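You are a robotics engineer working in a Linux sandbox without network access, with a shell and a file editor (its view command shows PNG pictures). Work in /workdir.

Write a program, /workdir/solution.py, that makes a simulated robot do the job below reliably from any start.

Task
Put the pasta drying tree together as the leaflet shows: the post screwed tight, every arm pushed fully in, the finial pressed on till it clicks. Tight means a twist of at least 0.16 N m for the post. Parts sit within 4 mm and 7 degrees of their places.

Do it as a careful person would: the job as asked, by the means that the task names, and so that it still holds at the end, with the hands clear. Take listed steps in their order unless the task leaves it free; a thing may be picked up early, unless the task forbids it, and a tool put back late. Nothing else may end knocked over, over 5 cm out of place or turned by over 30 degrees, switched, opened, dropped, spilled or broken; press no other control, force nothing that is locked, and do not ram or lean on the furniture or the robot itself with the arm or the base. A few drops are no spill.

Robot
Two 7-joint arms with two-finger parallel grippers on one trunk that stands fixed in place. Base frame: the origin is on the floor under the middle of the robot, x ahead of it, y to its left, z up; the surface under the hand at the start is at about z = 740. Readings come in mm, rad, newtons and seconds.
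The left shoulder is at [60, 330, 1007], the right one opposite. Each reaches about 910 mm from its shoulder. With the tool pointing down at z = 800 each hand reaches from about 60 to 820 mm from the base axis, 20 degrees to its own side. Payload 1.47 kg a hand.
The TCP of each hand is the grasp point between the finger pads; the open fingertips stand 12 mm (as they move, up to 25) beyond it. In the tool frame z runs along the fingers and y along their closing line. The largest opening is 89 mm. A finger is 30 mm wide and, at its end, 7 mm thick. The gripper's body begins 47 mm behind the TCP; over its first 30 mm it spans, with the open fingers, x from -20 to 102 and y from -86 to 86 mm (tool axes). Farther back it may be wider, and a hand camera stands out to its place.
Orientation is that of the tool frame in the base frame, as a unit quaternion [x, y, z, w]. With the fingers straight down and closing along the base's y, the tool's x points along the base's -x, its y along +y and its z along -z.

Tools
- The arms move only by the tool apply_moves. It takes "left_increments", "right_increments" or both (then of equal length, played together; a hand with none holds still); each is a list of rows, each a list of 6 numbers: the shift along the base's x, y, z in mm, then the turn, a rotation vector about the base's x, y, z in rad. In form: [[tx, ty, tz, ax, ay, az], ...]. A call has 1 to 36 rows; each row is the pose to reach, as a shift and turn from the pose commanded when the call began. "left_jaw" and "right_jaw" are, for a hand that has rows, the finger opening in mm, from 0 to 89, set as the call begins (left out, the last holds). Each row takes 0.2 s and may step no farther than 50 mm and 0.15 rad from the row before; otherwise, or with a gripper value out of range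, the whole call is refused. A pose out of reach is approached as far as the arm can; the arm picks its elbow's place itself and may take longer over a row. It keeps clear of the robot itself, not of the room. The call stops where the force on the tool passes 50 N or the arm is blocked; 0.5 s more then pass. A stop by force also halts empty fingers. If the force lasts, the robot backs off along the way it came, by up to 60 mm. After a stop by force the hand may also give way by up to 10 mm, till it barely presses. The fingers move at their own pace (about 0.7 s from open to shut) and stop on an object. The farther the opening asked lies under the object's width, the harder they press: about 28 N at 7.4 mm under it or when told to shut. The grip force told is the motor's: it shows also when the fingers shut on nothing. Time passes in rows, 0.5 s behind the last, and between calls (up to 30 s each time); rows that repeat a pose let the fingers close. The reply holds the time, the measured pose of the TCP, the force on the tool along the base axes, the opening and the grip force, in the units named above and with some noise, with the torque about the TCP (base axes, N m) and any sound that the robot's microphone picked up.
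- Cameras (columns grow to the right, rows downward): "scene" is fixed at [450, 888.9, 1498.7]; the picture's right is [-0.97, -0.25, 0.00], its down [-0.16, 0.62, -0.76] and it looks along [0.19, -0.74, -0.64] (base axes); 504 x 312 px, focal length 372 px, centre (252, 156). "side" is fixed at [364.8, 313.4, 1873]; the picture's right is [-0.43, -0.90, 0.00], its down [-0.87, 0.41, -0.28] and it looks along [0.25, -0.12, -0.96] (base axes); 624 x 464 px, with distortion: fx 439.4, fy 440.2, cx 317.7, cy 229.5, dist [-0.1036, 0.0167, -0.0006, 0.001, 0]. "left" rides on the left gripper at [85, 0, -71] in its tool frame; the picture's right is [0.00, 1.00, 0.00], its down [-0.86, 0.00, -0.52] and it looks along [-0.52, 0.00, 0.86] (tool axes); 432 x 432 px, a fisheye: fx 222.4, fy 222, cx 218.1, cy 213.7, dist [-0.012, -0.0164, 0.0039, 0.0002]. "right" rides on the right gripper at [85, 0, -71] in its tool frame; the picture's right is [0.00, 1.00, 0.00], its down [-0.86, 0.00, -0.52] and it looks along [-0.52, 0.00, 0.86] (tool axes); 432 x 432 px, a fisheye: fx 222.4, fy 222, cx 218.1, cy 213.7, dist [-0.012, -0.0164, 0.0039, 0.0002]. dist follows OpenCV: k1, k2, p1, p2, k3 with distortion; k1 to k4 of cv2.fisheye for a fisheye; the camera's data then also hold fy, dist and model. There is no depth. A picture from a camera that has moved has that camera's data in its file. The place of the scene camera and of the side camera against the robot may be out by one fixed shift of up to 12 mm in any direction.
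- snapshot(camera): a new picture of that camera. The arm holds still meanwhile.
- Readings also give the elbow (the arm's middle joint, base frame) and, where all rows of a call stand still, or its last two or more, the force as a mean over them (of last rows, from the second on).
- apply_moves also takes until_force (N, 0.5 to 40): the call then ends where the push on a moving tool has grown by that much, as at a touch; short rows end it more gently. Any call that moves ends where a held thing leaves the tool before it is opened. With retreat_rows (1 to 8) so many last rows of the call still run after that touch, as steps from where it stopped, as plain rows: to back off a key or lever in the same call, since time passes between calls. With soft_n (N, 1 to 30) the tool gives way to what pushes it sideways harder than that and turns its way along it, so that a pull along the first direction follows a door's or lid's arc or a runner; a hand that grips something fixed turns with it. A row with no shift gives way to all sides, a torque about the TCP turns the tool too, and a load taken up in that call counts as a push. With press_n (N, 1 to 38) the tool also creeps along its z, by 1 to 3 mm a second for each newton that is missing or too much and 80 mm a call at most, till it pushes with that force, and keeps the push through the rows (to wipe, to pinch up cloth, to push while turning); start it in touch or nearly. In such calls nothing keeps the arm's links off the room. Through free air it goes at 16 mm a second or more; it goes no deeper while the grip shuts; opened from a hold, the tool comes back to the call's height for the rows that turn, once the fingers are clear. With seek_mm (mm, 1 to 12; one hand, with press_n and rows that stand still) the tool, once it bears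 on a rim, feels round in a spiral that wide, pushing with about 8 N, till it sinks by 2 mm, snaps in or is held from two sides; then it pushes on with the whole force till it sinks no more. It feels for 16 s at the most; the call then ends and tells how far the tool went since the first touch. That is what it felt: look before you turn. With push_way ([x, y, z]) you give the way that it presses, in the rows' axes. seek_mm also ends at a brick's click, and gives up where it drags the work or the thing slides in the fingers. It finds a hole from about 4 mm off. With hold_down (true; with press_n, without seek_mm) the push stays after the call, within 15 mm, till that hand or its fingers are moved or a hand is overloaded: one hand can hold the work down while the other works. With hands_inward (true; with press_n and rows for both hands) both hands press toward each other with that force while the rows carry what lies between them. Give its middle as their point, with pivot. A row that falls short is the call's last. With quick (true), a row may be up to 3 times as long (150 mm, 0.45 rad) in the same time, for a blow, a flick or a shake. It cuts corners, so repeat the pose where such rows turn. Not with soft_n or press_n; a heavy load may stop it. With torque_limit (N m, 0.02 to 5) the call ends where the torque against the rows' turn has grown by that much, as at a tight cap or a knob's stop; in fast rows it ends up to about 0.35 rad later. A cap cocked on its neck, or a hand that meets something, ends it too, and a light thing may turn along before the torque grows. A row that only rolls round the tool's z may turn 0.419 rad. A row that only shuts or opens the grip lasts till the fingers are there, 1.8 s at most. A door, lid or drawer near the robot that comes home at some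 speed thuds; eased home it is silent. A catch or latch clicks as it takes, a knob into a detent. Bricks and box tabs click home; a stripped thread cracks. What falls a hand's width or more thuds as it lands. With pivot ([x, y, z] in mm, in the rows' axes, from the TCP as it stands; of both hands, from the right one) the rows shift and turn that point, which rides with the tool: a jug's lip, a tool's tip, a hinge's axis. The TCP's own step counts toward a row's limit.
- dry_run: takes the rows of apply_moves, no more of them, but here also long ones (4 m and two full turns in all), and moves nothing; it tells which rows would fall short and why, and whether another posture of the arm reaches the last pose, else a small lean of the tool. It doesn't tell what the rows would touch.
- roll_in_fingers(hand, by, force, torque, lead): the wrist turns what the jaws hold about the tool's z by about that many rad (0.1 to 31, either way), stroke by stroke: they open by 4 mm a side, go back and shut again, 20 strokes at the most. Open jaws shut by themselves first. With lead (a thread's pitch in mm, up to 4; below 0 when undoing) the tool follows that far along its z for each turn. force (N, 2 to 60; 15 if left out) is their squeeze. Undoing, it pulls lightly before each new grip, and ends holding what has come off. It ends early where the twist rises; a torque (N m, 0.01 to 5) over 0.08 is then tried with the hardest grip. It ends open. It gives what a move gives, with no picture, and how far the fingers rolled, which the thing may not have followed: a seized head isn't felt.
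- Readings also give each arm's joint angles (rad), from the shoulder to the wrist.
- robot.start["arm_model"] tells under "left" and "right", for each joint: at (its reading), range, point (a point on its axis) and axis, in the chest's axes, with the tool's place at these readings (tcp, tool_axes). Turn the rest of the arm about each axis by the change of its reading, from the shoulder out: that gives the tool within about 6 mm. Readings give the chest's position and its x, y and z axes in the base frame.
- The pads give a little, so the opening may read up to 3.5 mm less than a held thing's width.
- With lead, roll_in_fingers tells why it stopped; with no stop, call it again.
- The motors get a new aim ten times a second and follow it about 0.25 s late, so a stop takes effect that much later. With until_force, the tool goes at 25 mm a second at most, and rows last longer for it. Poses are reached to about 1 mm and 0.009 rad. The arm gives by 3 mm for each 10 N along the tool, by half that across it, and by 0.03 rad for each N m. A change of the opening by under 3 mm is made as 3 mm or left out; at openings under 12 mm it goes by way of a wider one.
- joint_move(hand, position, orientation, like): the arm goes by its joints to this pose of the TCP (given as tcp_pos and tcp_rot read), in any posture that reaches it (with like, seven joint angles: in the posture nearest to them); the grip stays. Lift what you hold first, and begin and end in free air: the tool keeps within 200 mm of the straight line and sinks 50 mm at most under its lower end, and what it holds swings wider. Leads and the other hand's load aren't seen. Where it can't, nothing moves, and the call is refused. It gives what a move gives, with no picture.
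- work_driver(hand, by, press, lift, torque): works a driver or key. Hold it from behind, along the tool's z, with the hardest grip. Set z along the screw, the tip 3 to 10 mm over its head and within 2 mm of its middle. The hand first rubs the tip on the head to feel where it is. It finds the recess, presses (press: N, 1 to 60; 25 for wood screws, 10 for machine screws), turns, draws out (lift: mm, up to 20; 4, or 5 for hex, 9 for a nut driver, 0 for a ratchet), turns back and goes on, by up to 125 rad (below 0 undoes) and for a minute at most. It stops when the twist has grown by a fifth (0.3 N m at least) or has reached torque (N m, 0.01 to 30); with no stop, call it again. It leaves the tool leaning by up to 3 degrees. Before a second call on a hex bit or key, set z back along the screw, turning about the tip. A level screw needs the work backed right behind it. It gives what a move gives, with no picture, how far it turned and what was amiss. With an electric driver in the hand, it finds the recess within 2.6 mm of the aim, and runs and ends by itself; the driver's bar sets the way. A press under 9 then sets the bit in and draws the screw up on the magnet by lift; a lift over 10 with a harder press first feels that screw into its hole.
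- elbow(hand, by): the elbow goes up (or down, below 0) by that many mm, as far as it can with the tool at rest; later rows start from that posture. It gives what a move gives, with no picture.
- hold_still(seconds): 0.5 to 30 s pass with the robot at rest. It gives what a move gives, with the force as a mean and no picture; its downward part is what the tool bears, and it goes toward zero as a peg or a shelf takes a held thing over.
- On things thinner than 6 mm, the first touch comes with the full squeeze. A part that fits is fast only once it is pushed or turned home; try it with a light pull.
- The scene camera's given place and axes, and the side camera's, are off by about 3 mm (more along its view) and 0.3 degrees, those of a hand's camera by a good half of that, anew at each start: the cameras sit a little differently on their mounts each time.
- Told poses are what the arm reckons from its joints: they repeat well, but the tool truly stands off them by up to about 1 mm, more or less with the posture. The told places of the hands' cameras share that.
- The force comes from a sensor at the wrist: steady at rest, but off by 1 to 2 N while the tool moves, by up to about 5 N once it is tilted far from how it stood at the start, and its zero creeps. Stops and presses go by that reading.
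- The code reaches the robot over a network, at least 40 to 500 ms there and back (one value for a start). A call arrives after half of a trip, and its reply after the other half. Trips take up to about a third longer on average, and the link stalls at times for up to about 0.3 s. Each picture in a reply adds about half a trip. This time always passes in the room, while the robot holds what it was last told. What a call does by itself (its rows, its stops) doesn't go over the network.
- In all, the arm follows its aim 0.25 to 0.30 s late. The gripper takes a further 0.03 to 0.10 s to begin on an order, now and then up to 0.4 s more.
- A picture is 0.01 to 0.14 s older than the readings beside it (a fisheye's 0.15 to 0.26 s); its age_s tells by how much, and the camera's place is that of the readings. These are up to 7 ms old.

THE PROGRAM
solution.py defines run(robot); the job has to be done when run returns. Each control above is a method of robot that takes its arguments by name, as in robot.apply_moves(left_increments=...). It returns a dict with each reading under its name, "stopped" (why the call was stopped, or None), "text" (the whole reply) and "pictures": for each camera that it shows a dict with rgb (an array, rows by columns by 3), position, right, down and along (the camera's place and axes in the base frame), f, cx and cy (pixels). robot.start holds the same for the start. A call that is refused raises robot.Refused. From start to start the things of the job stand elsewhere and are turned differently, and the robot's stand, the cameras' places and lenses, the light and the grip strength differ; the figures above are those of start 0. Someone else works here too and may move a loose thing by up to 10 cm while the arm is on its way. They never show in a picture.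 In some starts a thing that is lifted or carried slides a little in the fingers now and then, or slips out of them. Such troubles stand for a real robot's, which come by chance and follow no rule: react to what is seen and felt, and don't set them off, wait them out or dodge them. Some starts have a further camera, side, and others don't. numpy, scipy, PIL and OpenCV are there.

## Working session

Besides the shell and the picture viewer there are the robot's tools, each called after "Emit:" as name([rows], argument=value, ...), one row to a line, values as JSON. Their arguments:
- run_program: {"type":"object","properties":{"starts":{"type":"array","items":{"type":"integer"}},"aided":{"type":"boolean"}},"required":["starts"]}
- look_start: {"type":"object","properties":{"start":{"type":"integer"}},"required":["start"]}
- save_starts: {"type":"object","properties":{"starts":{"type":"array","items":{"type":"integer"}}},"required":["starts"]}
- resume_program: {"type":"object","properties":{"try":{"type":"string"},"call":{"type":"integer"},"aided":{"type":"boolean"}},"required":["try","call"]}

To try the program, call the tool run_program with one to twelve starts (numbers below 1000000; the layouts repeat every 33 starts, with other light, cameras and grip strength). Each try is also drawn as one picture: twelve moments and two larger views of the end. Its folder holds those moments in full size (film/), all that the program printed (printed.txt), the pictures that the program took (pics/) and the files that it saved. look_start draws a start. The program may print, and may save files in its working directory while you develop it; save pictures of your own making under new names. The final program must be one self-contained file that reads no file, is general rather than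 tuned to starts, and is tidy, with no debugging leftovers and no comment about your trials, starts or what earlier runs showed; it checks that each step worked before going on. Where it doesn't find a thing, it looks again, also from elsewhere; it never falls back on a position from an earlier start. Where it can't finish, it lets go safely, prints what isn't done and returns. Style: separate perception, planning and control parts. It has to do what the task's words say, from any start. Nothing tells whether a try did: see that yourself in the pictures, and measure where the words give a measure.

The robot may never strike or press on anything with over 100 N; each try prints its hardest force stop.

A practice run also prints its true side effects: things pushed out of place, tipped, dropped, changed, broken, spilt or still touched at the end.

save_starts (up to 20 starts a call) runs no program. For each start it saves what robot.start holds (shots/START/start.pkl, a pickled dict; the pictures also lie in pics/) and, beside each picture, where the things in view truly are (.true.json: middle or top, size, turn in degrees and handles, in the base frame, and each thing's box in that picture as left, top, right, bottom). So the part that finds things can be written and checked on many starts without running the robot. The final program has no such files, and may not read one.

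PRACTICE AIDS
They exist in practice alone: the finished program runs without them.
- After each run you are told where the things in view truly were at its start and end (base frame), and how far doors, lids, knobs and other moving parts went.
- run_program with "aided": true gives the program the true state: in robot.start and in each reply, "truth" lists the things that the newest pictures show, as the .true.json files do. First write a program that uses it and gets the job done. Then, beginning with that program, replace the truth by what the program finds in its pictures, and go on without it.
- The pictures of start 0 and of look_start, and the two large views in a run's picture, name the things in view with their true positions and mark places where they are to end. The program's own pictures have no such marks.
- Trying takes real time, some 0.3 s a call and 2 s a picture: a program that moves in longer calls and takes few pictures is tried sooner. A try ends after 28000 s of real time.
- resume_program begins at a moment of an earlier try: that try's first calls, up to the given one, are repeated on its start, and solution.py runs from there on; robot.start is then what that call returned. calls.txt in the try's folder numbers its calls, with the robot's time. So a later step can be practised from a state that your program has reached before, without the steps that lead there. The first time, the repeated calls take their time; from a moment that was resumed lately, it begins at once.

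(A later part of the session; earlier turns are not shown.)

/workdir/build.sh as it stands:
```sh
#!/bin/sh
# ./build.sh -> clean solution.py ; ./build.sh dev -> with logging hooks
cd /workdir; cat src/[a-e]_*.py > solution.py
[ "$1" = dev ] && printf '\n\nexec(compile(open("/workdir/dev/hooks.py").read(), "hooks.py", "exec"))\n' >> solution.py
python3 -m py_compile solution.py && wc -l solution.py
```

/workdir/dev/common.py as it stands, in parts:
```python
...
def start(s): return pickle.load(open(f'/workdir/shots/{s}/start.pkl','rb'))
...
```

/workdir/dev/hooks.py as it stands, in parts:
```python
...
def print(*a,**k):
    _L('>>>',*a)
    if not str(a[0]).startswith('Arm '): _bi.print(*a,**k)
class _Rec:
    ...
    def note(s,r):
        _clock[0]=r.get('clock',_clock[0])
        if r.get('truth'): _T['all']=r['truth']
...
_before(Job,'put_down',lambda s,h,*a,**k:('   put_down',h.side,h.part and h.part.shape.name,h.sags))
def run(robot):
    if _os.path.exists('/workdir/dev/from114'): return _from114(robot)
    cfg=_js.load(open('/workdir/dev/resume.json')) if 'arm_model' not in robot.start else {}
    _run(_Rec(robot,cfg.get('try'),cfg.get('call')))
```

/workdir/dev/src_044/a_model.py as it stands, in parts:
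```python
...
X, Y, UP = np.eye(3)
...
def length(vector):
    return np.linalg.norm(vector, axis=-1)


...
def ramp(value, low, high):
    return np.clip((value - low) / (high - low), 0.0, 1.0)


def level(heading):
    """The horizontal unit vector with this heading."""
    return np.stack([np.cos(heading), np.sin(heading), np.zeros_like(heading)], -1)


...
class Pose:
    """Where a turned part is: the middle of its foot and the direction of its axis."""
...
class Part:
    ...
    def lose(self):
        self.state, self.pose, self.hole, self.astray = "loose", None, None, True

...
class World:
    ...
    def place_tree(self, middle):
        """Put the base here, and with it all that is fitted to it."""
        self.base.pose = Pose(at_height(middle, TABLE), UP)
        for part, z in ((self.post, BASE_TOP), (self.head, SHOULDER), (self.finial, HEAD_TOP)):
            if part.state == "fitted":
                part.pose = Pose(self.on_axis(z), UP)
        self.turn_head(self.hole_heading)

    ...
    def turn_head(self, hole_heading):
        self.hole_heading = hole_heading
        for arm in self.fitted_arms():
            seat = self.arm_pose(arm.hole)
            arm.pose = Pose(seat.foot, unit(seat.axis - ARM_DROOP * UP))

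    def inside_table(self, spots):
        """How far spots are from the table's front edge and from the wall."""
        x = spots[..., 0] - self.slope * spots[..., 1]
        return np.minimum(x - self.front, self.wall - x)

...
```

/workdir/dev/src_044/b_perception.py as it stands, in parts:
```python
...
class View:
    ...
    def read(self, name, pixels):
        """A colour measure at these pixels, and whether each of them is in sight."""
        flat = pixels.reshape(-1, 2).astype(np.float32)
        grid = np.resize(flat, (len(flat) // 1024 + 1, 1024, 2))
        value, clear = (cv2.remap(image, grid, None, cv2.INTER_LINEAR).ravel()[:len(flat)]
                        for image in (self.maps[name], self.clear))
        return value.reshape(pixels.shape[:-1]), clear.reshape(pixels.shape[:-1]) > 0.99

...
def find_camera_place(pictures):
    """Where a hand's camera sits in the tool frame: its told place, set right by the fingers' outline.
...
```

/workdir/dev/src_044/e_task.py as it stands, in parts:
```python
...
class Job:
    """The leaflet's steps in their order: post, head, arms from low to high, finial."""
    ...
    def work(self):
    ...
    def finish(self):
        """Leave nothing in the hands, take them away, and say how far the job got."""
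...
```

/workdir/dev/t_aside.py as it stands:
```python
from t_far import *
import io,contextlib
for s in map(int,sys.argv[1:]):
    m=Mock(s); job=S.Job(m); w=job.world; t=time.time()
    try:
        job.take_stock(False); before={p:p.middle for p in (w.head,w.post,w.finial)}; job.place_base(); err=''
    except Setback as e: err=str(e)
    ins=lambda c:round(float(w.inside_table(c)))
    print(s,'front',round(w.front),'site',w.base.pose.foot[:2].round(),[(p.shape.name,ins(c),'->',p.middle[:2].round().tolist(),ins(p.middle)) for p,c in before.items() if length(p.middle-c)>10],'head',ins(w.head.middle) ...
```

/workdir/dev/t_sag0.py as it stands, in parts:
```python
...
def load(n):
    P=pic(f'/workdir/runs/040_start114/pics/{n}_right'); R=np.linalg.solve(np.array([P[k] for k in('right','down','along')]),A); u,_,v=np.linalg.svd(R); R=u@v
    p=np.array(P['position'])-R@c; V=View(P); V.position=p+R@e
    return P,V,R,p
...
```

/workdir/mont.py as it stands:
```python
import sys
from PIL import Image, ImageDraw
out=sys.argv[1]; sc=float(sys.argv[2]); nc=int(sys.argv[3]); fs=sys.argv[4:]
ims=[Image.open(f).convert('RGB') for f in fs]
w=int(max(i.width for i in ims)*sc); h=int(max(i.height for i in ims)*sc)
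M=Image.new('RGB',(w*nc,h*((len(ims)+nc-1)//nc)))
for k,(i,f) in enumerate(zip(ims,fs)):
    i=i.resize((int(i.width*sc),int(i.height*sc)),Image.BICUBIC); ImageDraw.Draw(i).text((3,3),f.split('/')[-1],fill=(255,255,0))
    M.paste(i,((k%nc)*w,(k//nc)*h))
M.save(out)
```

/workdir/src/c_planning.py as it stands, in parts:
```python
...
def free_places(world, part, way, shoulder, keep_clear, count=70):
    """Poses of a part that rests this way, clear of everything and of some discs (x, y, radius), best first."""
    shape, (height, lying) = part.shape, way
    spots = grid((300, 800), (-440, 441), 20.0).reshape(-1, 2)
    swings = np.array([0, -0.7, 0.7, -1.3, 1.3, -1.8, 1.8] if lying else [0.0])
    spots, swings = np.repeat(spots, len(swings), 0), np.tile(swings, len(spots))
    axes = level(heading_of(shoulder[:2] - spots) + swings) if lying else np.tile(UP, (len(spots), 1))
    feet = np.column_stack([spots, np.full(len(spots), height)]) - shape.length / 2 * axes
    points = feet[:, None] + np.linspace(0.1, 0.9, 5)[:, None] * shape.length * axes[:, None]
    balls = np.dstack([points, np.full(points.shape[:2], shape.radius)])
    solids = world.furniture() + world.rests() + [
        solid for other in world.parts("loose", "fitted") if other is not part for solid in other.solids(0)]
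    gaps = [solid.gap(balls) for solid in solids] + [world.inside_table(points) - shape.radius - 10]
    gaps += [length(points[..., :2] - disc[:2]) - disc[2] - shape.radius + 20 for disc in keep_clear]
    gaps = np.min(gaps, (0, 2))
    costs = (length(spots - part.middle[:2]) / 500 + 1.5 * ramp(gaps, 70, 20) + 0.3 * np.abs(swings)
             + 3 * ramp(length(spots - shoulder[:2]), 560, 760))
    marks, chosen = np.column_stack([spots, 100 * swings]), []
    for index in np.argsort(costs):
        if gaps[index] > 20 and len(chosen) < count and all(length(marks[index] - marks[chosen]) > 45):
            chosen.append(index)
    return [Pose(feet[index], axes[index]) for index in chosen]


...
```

```bash
cd /workdir/dev; python3 - <<'E'
p='/workdir/src/c_planning.py'; s=open(p).read()
old='''             + 3 * ramp(length(spots - shoulder[:2]), 560, 760))
'''
new='''             + 3 * ramp(length(spots - shoulder[:2]), 560, 760) + 3 * ramp(world.inside_table(spots), 220, 80))
'''
assert old in s; s=s.replace(old,new)
old='''clear of everything and of some discs (x, y, radius), best first."""
'''
new='''clear of everything and of some discs (x, y, radius), best first.

    A good place is near, easy to reach, and so far from the edge that a part that topples stays on the table.
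    """
'''
assert old in s; s=s.replace(old,new)
open(p,'w').write(s)
E
export OMP_NUM_THREADS=1 OPENBLAS_NUM_THREADS=1; python3 t_aside.py 11 13 21 & python3 t_aside.py 25 31; wait
python3 - <<'E'
p='/workdir/dev/hooks.py'; s=open(p).read()
add='''def _from119(robot):
    d=_pk.load(open('/workdir/shots/119/start.pkl','rb')); rec=_Rec(robot); rec.start={**d,**robot.start,'pictures':d['pictures']}
    job=Job(rec); w=job.world
    for h in job.hands: h.camera_place=find_camera_place([(d['pictures'][h.side],Rotation.from_quat(d[h.side+'_tcp_rot']).as_matrix(),np.array(d[h.side+'_tcp_pos']),88.7)])
    w.front,w.wall,w.slope,w.leaflet=288.,1002.,0.,(np.array([754.,348,740]),0.009)
    w.post.state=w.head.state='fitted'; w.place_tree(np.array([527.,26,740])); w.finial.pose=Pose(np.array([361.,-142,740]),UP)
    for a,(x,y,t) in zip(w.arms,[(365,261,-76),(537,-291,-56),(408,272,-76),(574,-266,-56),(451,283,-76),(610,-242,-56),(493,294,-76),(647,-217,-56)]):
        ax=level(np.radians(t)); job.eyes.note(a,Pose(np.array([x,y,760.])-80*ax,ax))
    for k in range(7): w.arms[k].state,w.arms[k].hole='fitted',k
    w.turn_head(np.radians(12)); w.arms[7].lose()
    job.room_known=job.tight=True
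    try: job.work()
    finally: job.finish()
'''
if '_from119' not in s:
    s=s.replace("def run(robot):\n",add+"def run(robot):\n    if _os.path.exists('/workdir/dev/from119'): return _from119(robot)\n")
open(p,'w').write(s)
E
touch from119; cd ..; ./build.sh dev
```

```text
11 front 480 site [580.  -0.] [('head', 62, '->', [600.0, 200.0], 120)] head 120  {} 6
25 front 432 site [540.   0.] [('post', 103, '->', [640.0, 420.0], 208)] head 352  {} 7
31 front 384 site [490. -80.] [('head', 63, '->', [600.0, -260.0], 216)] head 216  {} 6
13 front 384 site [510. -40.] [('post', 207, '->', [600.0, -440.0], 216)] head 96  {} 7
21 front 438 site [540. -20.] [('head', 59, '->', [540.0, 400.0], 102)] head 102  {} 5
2638 solution.py
```

Emit:
resume_program(try="044_start119", call=407, aided=true)

```text
start 119: the program ran to its end; ended at 882 s after 113 calls; force stops 0; side effects: none; picture: runs/046_start119/film.png
truly, at the start (base frame, mm): round tree base middle [527.0, 26.0, 759.0], turned -92.0 degrees; drilled head middle [689.0, -95.0, 826.0], turned -83.0 degrees; dowel arm middle [365.0, 261.0, 760.0], turned -76.0 degrees; dowel arm middle [537.0, -291.0, 760.0], turned -56.0 degrees; dowel arm middle [408.0, 272.0, 760.0], turned -76.0 degrees; dowel arm middle [574.0, -266.0, 760.0], turned -56.0 degrees; dowel arm middle [451.0, 283.0, 760.0], turned -76.0 degrees; dowel arm middle [610.0, -242.0, 760.0], turned -56.0 degrees; dowel arm middle [493.0, 294.0, 760.0], turned -76.0 degrees; dowel arm middle [647.0, -217.0, 760.0], turned -56.0 degrees; post middle [611.0, 221.0, 761.0], turned -155.0 degrees; ball finial middle [361.0, -142.0, 758.0], turned -82.0 degrees; dowel rest middle [429.0, 277.0, 750.0], turned -76.0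 degrees; dowel rest middle [592.0, -254.0, 750.0], turned -56.0 degrees
truly, at the end (base frame, mm): round tree base middle [527.0, 26.0, 759.0], turned -107.0 degrees; drilled head middle [527.0, 26.0, 962.0], turned -168.0 degrees; dowel arm middle [514.0, 96.0, 1006.0], turned -80.0 degrees; dowel arm middle [467.0, 65.0, 926.0], turned 147.0 degrees; dowel arm middle [586.0, -13.0, 990.0], turned 147.0 degrees; dowel arm middle [597.0, 40.0, 910.0], turned 12.0 degrees; dowel arm middle [457.0, 11.0, 974.0], turned 12.0 degrees; dowel arm middle [541.0, -44.0, 942.0], turned -78.0 degrees; dowel arm middle [566.0, 86.0, 957.0], turned 57.0 degrees; dowel arm middle [900.0, -108.0, 746.0], turned -104.0 degrees; post middle [527.0, 26.0, 833.0], turned 60.0 degrees; ball finial middle [361.0, -142.0, 758.0], turned -82.0 degrees; dowel rest middle [429.0, 277.0, 750.0], turned -75.0 degrees
Setback: no further arm can be found.
Setback: the right hand did not get hold of the arm.
Setback: the right hand did not get hold of the arm.
Setback: the arm has to be taken in another way.
Setback: the right hand did not get hold of the arm.
Setback: the arm has to be taken in another way.
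Setback: the right hand did not get hold of the arm.
Setback: the arm has to be taken in another way.
Setback: the right hand did not get hold of the arm.
Setback: the arm has to be taken in another way.
Not done: only 7 of 8 arms are in; the arms have not been looked over; the finial is not on the head; the finial has not clicked.
```

```bash
cd /workdir; md5sum solution.py dev/solution_044.py; ls dev/from* ; cut -c1-210 runs/046_start119/log.txt | grep -v "fit arm share" | head -130; ls runs/046_start119/pics | grep png | tr '\n' ' '
```

```text
40f9848b1d0f2daf7da79b2633595204  solution.py
b1c1310de25cbbf24462fb48c2b70656  dev/solution_044.py
dev/from119
[0 680]     camera [ 89.2  -0.4 -71.4]
[0 680]     camera [ 82.7   0.8 -69.5]
[0 680] == fit_arm
[0 680] >>> Setback: no further arm can be found.
[0 680] == take_stock
[1 680]   snap left
[2 680]   snap right
[2 680]     find arm 760 | 1.07 [ 882.2 -108.8] ERR [-14.8   2.2  14. ] | 0.76 [ 285.6 -534.4] ERR [-255.4 -490.4 -182. ]
[2 680]     find arm 746 | 1.97 [ 897.5 -112.6] ERR [ 0.5 -1.6  0. ] | 0.66 [ 620.2 -795. ] ERR [-276.8 -684.     0. ]
[2 680]     find arm 772 | 0.97 [ 872.5 -125.2] ERR [-24.5 -14.2  26. ] | 0.88 [870.7 -89.3] ERR [-26.3  21.7  26. ]
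[2 680]     armpattern 12 was 12 [0.3 0.3 0.2 0.2 0.4 0.2 0.2]
[2 680] == inspect
[2 680] == fit_arm
[2 680] == shift
[2 680] GRASP right arm [ 897.5 -112.6  746. ] tilt 40 drop 4 sense -1 cost 14.4
[3 692]   R J [ 647.4 -173.4 1123.7] F [-0.9 -1.  -0.1] Tz 0.07 w 59.9   Jerr 0.06
[4 694]   R J [844.2 -98.5 843.3] F [-0.8 -0.8 -0.9] Tz 0.02 w 59.9   Jerr 0.05
[5 695]   R 1 [844.2 -98.5 843.2] F [-0.5 -0.8 -0.5] Tz 0.04 w 86.0  
[6 696]   R 3 [852.3 -92.1 820.7] F [-1.  -1.2 -0.7] Tz 0.04 w 86.0  
[7 696]   snap right
[8 698]   R 2 [852.8 -91.5 820.6] F [-0.7 -0.9 -0.6] Tz 0.04 w 86.0  
[9 701]   R 15 [867.7 -79.5 769.9] F [-0.6 -0.8 -0.7] Tz 0.04 w 86.0 until_=4  
[10 702]   R 1 [869.5 -79.4 777.8] F [-1.4 -0.4  5.2] Tz 0.06 w 0.0  
[10 702] >>> Setback: the right hand did not get hold of the arm.
[10 702] == take_stock
[11 704]   R 1 [869.3 -79.5 777.8] F [-0.7 -0.9 -0.3] Tz 0.04 w 30.1  
[12 706]   R 4 [851.4 -91.9 812.7] F [-0.3 -1.  -0.4] Tz 0.04 w 30.1  
[13 707]   R 3 [843.  -99.2 836.6] F [-0.6 -0.9 -0.9] Tz 0.03 w 30.1  
[14 709]   R J [ 647.4 -173.4 1124.1] F [-1.2 -0.8  0.4] Tz 0.05 w 30.1   Jerr 0.03
[15 711]   R J [ 353.4 -290.1 1145.2] F [-0.8 -0.6 -0.2] Tz 0.03 w 30.1   Jerr 0.03
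[16 711]   snap left
[17 711]   snap right
[17 711]     armpattern 12 was 12 [0.2 0.3 0.2 0.2 0.4 0.2 0.2]
[17 711]    put_down left None False
[17 711]    put_down right None False
[17 711] == fit_arm
[17 711] == shift
[17 711] GRASP right arm [ 897.9 -111.8  746. ] tilt 60 drop 4 sense 1 cost 14.6
[18 720]   R J [ 829.2 -110.3 1000.6] F [-0.7 -1.8 -1.1] Tz 0.06 w 30.1   Jerr 0.01
[19 721]   R J [ 829.3 -110.4  839.9] F [-0.5 -1.5 -1.4] Tz 0.07 w 30.1   Jerr 0.01
[20 722]   R 1 [ 829.1 -110.1  839.8] F [-0.4 -1.3 -0.9] Tz 0.06 w 86.0  
[21 723]   R 3 [ 839.7 -101.5  817.1] F [-0.5 -1.2 -1.4] Tz 0.04 w 86.0  
[22 723]   snap right
[23 724]   R 2 [844.5 -99.1 817. ] F [-0.4 -1.5 -1.2] Tz 0.05 w 86.0  
[24 728]   R 16 [866.  -79.1 767.1] F [-0.2 -1.5 -1.5] Tz 0.07 w 86.0 until_=4  
[25 730]   R 1 [868.6 -80.8 774.6] F [-0.7 -2.7  6.4] Tz 0.07 w 0.0  
[25 730] >>> Setback: the right hand did not get hold of the arm.
[25 730] == take_stock
[26 731]   R 1 [868.9 -81.2 774.4] F [-0.3 -1.7 -1.1] Tz 0.08 w 30.1  
[27 733]   R 4 [841.1 -97.3 810.1] F [-0.5 -1.5 -1.1] Tz 0.05 w 30.1  
[28 734]   R 3 [ 825.9 -108.1  832.8] F [-0.1 -1.3 -1.5] Tz 0.07 w 30.1  
[29 736]   R J [ 825.1 -108.5  992.4] F [-0.4 -1.7 -1.5] Tz 0.09 w 30.1   Jerr 0.02
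[30 738]   R J [ 353.8 -290.6 1145.3] F [-0.5 -0.9 -0.2] Tz 0.06 w 30.1   Jerr 0.01
[31 738]   snap left
[32 738]   snap right
[32 738]     armpattern 12 was 12 [0.2 0.3 0.2 0.2 0.4 0.2 0.2]
[32 738] == fit_arm
[32 738] == shift
[32 738] GRASP right arm [ 903.  -105.8  746. ] tilt 40 drop 4 sense -1 cost 15.6
[33 745]   R J [ 648.1 -160.7 1122.7] F [-0.6 -0.5  0. ] Tz 0.03 w 30.1   Jerr 0.09
[34 747]   R J [849.  -95.1 842.8] F [-0.7 -1.1 -0.6] Tz 0.05 w 30.1   Jerr 0.02
[35 748]   R 1 [848.9 -95.  843.2] F [-0.4 -1.1 -0.6] Tz 0.06 w 86.0  
[36 750]   R 3 [856.2 -89.  820.2] F [-0.6 -0.9 -0.7] Tz 0.04 w 86.0  
[37 750]   snap right
[37 750] >>> Setback: the arm has to be taken in another way.
[37 750] == take_stock
[38 751]   R 3 [848.7 -95.1 843.4] F [-0.6 -0.8 -1. ] Tz 0.03 w 86.0  
[39 753]   R J [ 646.6 -159.8 1124.7] F [-0.5 -0.4 -0.6] Tz 0.02 w 86.0   Jerr 0.03
[40 755]   R J [ 353.7 -291.4 1145.4] F [-0.7 -0.4 -0.1] Tz 0.02 w 86.0   Jerr 0.01
[41 755]   snap left
[42 755]   snap right
[42 755]     armpattern 12 was 12 [0.2 0.3 0.2 0.2 0.4 0.2 0.2]
[42 755]    put_down left None False
[42 755]    put_down right None False
[42 755] == fit_arm
[42 755] == shift
[42 755] GRASP right arm [ 904.  -108.5  746. ] tilt 60 drop 4 sense 1 cost 15.4
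[43 763]   R J [ 835.1 -103.1 1000.1] F [-0.5 -1.2 -1.2] Tz 0.05 w 86.0   Jerr 0.0
[44 765]   R J [ 836.1 -103.1  840.5] F [-1.  -1.8 -1.7] Tz 0.06 w 86.0   Jerr 0.01
[45 766]   R 3 [846.2 -94.4 816.9] F [-0.6 -1.6 -1. ] Tz 0.07 w 86.0  
[46 766]   snap right
[47 767]   R 2 [844.7 -92.9 816.6] F [-0.6 -1.4 -1.3] Tz 0.07 w 86.0  
[48 771]   R 16 [869.5 -75.6 767.1] F [-0.5 -1.3 -1. ] Tz 0.06 w 86.0 until_=4  
[49 772]   R 1 [871.1 -77.2 774.6] F [-0.3 -1.8  6.1] Tz 0.12 w 0.0  
[49 772] >>> Setback: the right hand did not get hold of the arm.
[49 772] == take_stock
[50 774]   R 1 [871.  -77.3 774.8] F [-0.7 -1.7 -1. ] Tz 0.08 w 30.1  
[51 776]   R 4 [842.6 -92.6 809.1] F [-0.6 -1.4 -0.8] Tz 0.04 w 30.1  
[52 777]   R 3 [ 833.2 -101.   832.4] F [-0.7 -1.7 -1.3] Tz 0.07 w 30.1  
[53 778]   R J [ 832.6 -101.2  992.1] F [-0.1 -1.5 -0.8] Tz 0.11 w 30.1   Jerr 0.02
[54 782]   R J [ 353.8 -290.4 1145.1] F [-0.7 -0.6 -0.1] Tz 0.04 w 30.1   Jerr 0.01
[55 782]   snap left
[56 782]   snap right
[56 782]     armpattern 12 was 12 [0.2 0.3 0.2 0.2 0.4 0.2 0.2]
[56 782] == fit_arm
[56 782] == shift
[56 782] GRASP right arm [ 902.3 -107.5  746. ] tilt 60 drop 4 sense 1 cost 15.4
[57 789]   R J [ 730.   -37.1 1020.5] F [-0.1 -0.8 -0.9] Tz 0.02 w 30.1   Jerr 0.02
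[58 791]   R J [ 839.1 -108.7  840.7] F [-0.3 -1.6 -1.4] Tz 0.09 w 30.1   Jerr 0.01
[59 792]   R 1 [ 839.3 -108.8  840.3] F [ 0.1 -1.4 -1.1] Tz 0.1 w 85.7  
[60 793]   R 3 [848.7 -98.7 817. ] F [-0.2 -1.3 -1.1] Tz 0.05 w 85.7  
[61 793]   snap right
[61 793] >>> Setback: the arm has to be taken in another way.
[61 793] == take_stock
[62 794]   R 3 [ 839.1 -108.5  839.9] F [-0.1 -1.4 -1.1] Tz 0.09 w 85.7  
[63 796]   R J [ 839.2 -109.8 1000.8] F [-0.5 -1.3 -0.9] Tz 0.03 w 85.7   Jerr 0.01
[64 799]   R J [ 353.4 -290.8 1145.6] F [-0.9 -0.3  0.3] Tz 0.01 w 85.7   Jerr 0.01
[65 799]   snap left
[66 799]   snap right
[66 799]     armpattern 12 was 12 [0.2 0.3 0.2 0.2 0.4 0.2 0.2]
[66 799]    put_down left None False
[66 799]    put_down right None False
[66 799] == fit_arm
[66 799] == shift
[66 799] GRASP right arm [ 892.3 -111.9  746. ] tilt 60 drop 4 sense 1 cost 8.7
[67 806]   R J [ 756.5  -77.9 1019.9] F [-0.4 -1.2 -1. ] Tz 0.05 w 85.7   Jerr 0.01
[68 807]   R J [ 849.5 -144.6  841.4] F [-0.8 -1.3 -0.3] Tz 0.05 w 85.7   Jerr 0.02
[69 809]   R 3 [ 860.3 -137.   817.6] F [-1.  -1.7 -1. ] Tz 0.08 w 85.7  
[70 809]   snap right
[71 810]   R 2 [ 860.2 -137.   817.7] F [-1.  -1.5 -1. ] Tz 0.06 w 85.7  
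[72 814]   R 16 [ 883.1 -119.3  767.1] F [-0.6 -1.8 -0.7] Tz 0.12 w 85.7 until_=4  
[73 815]   R 1 [ 884.9 -119.8  775.4] F [-0.4 -0.8  7. ] Tz 0.1 w 0.0  
[73 815] >>> Setback: the right hand did not get hold of the arm.
[73 815] == take_stock
[74 817]   R 1 [ 884.8 -119.8  775.5] F [-0.4 -1.5 -0.6] Tz 0.11 w 30.1  
[75 818]   R 4 [ 858.6 -137.6  809.1] F [-0.6 -1.5 -1.1] Tz 0.09 w 30.1  
[76 820]   R 3 [ 847.7 -144.7  831.9] F [-0.7 -1.7 -0.9] Tz 0.1 w 30.1  
[77 822]   R J [ 755.2  -79.4 1013.8] F [ 0.  -1.  -0.4] Tz 0.06 w 30.1   Jerr 0.01
[78 824]   R J [ 353.7 -290.9 1145.1] F [-0.8 -0.7  0.1] Tz 0.04 w 30.1   Jerr 0.01
[79 824]   snap left
458_left.png 459_right.png 465_right.png 474_left.png 475_right.png 480_right.png 490_left.png 491_right.png 496_right.png 500_left.png 501_right.png 505_right.png 515_left.png 516_right.png 521_right.png 525_left.png 526_right.png 530_right.png 540_left.png 541_right.png 546_right.png 550_left.png 551_right.png 556_right.png 566_left.png 567_right.png 572_right.png 
```

```bash
cd /workdir; P=runs/046_start119/pics; python3 mont.py v/m.png 1.3 4 $P/465_right.png $P/480_right.png $P/505_right.png $P/530_right.png; ls runs/046_start119/film
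```

```text
00_0s.png
01_42s.png
02_79s.png
03_100s.png
04_142s.png
05_209s.png
06_292s.png
07_407s.png
08_564s.png
09_661s.png
10_774s.png
11_882s.png
```

View /workdir/v/m.png

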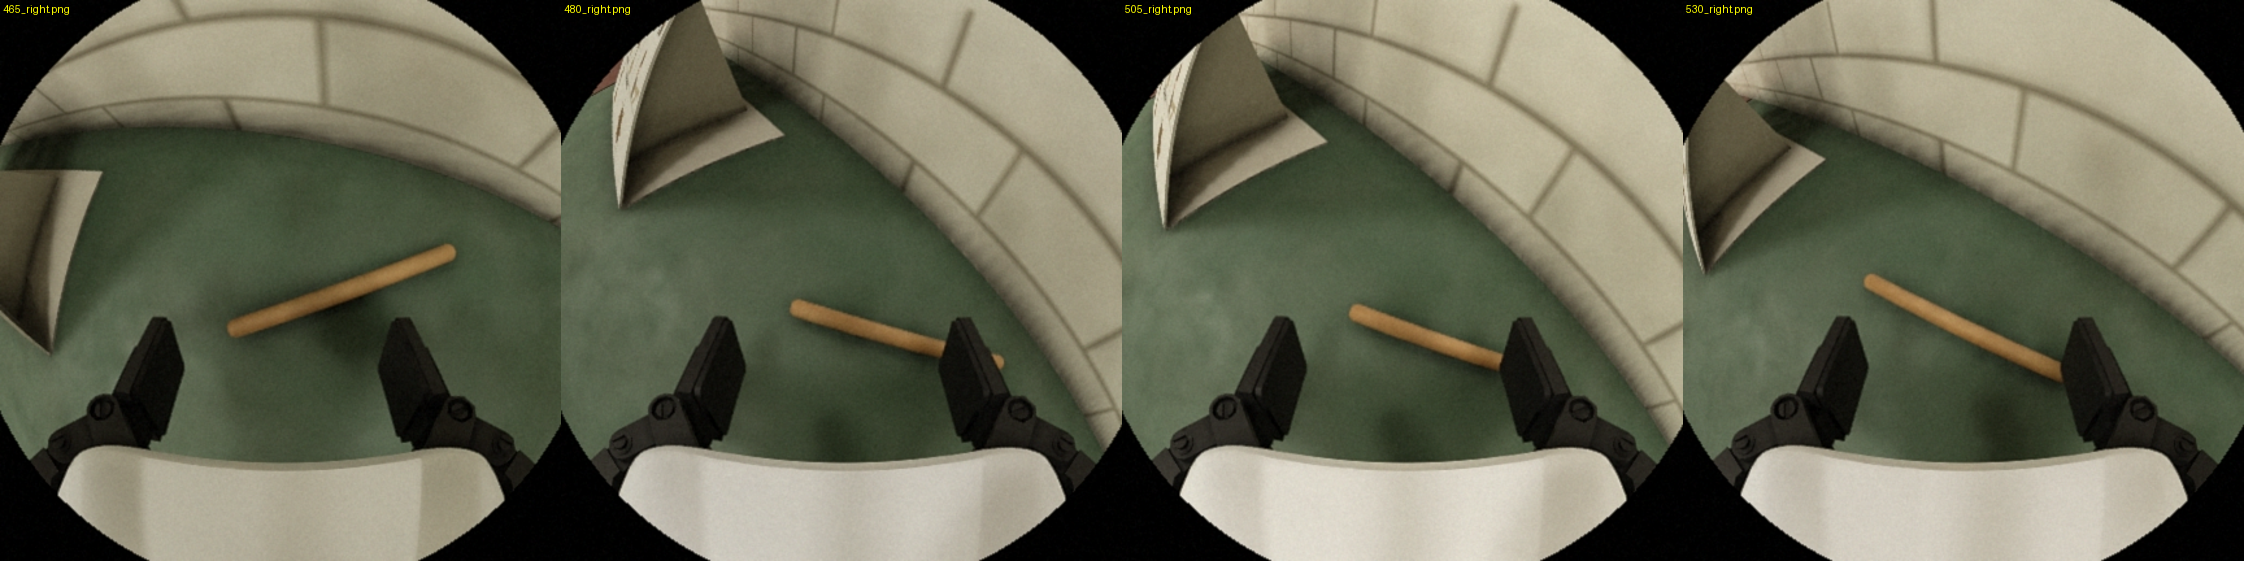

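```bash
cd /workdir; rm -f dev/from119; cp dev/src_044/*.py src/; ./build.sh; md5sum solution.py dev/solution_044.py runs/044_start119/solution.py runs/044_start130/solution.py; grep -n -i -E "debug|todo|truth|trial|open\(|exec\(|pickle|/workdir" solution.py; awk 'length>120' solution.py | wc -l
python3 - <<'E'
import io,contextlib,numpy as np
ns={}
with contextlib.redirect_stdout(io.StringIO()): exec(open('/workdir/dev/t_044.py').read(),ns)
for s,(c,A) in ns['R'].items():
    A=np.array(sorted(A,key=lambda a:a[2]),float); r=np.hypot(*(A[:,:2]-c).T)-71; dz=A[:,2]-(911.5+16*np.arange(8))
    print(s,'worst arm offset %.1f mm'%np.hypot(r,dz).max())
E
grep -h "tight, at" runs/044_start1{2[1-9],30}/printed.txt | sort | sed -n '1p;$p'
python3 mont.py v/ends.png 0.75 5 $(for s in $(seq 121 130); do ls runs/044_start$s/film/11_*.png; done)
```

```text
2630 solution.py
b1c1310de25cbbf24462fb48c2b70656  solution.py
b1c1310de25cbbf24462fb48c2b70656  dev/solution_044.py
b1c1310de25cbbf24462fb48c2b70656  runs/044_start119/solution.py
b1c1310de25cbbf24462fb48c2b70656  runs/044_start130/solution.py
0
121 worst arm offset 3.1 mm
122 worst arm offset 2.6 mm
123 worst arm offset 3.7 mm
124 worst arm offset 2.7 mm
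125 worst arm offset 3.1 mm
126 worst arm offset 3.2 mm
127 worst arm offset 3.1 mm
128 worst arm offset 3.1 mm
129 worst arm offset 2.7 mm
130 worst arm offset 2.7 mm
The post is tight, at 0.34 N m.
The post is tight, at 0.56 N m.
```

View /workdir/v/ends.png

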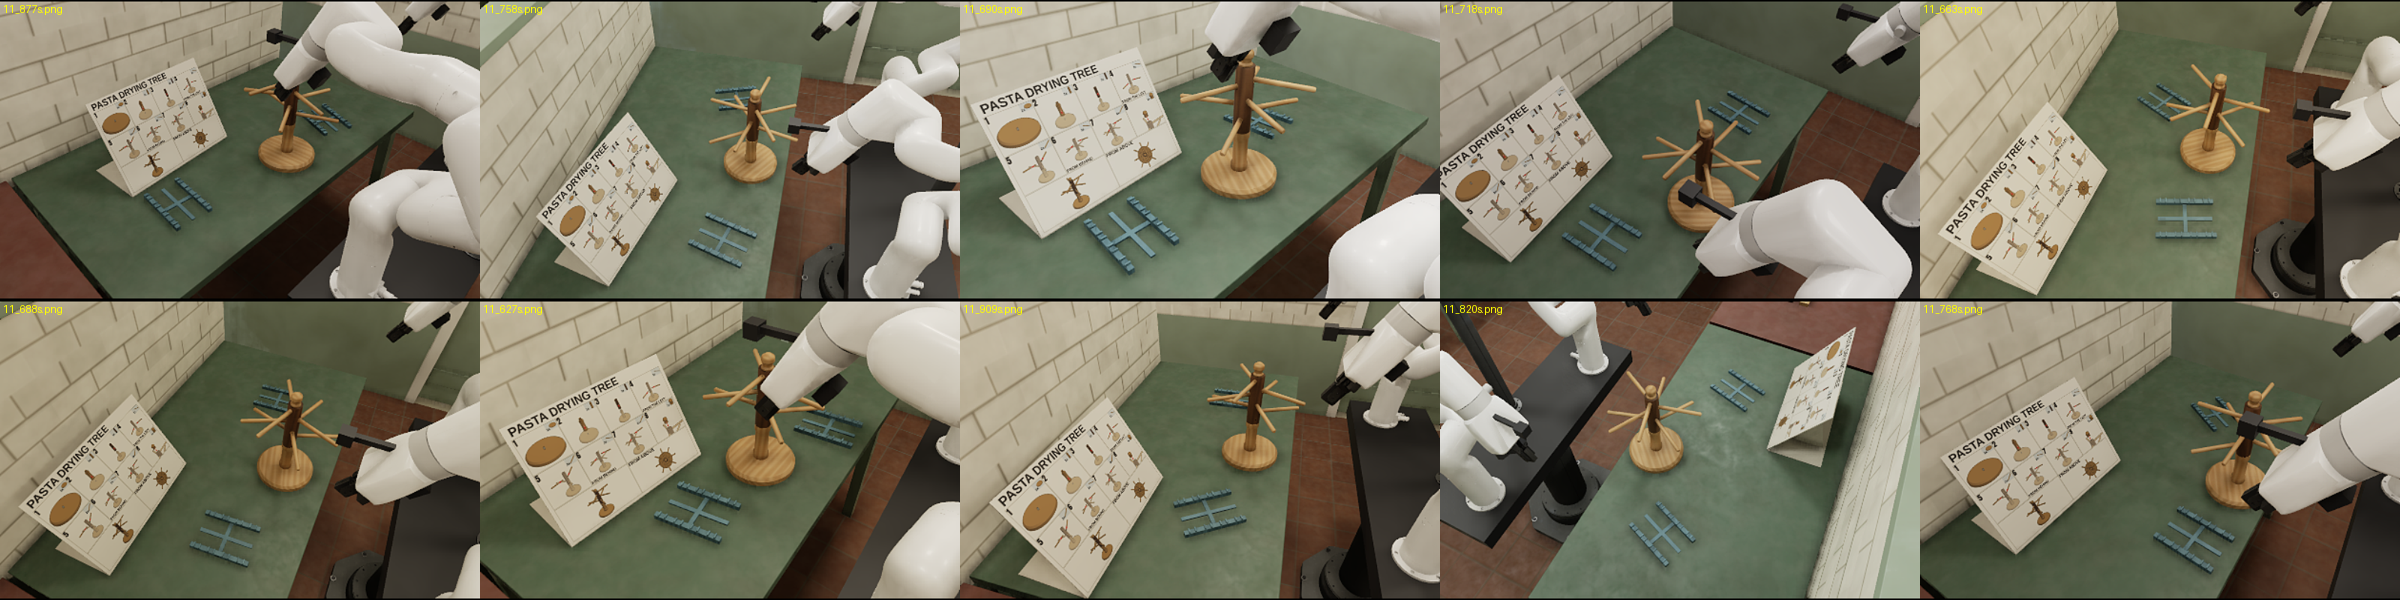

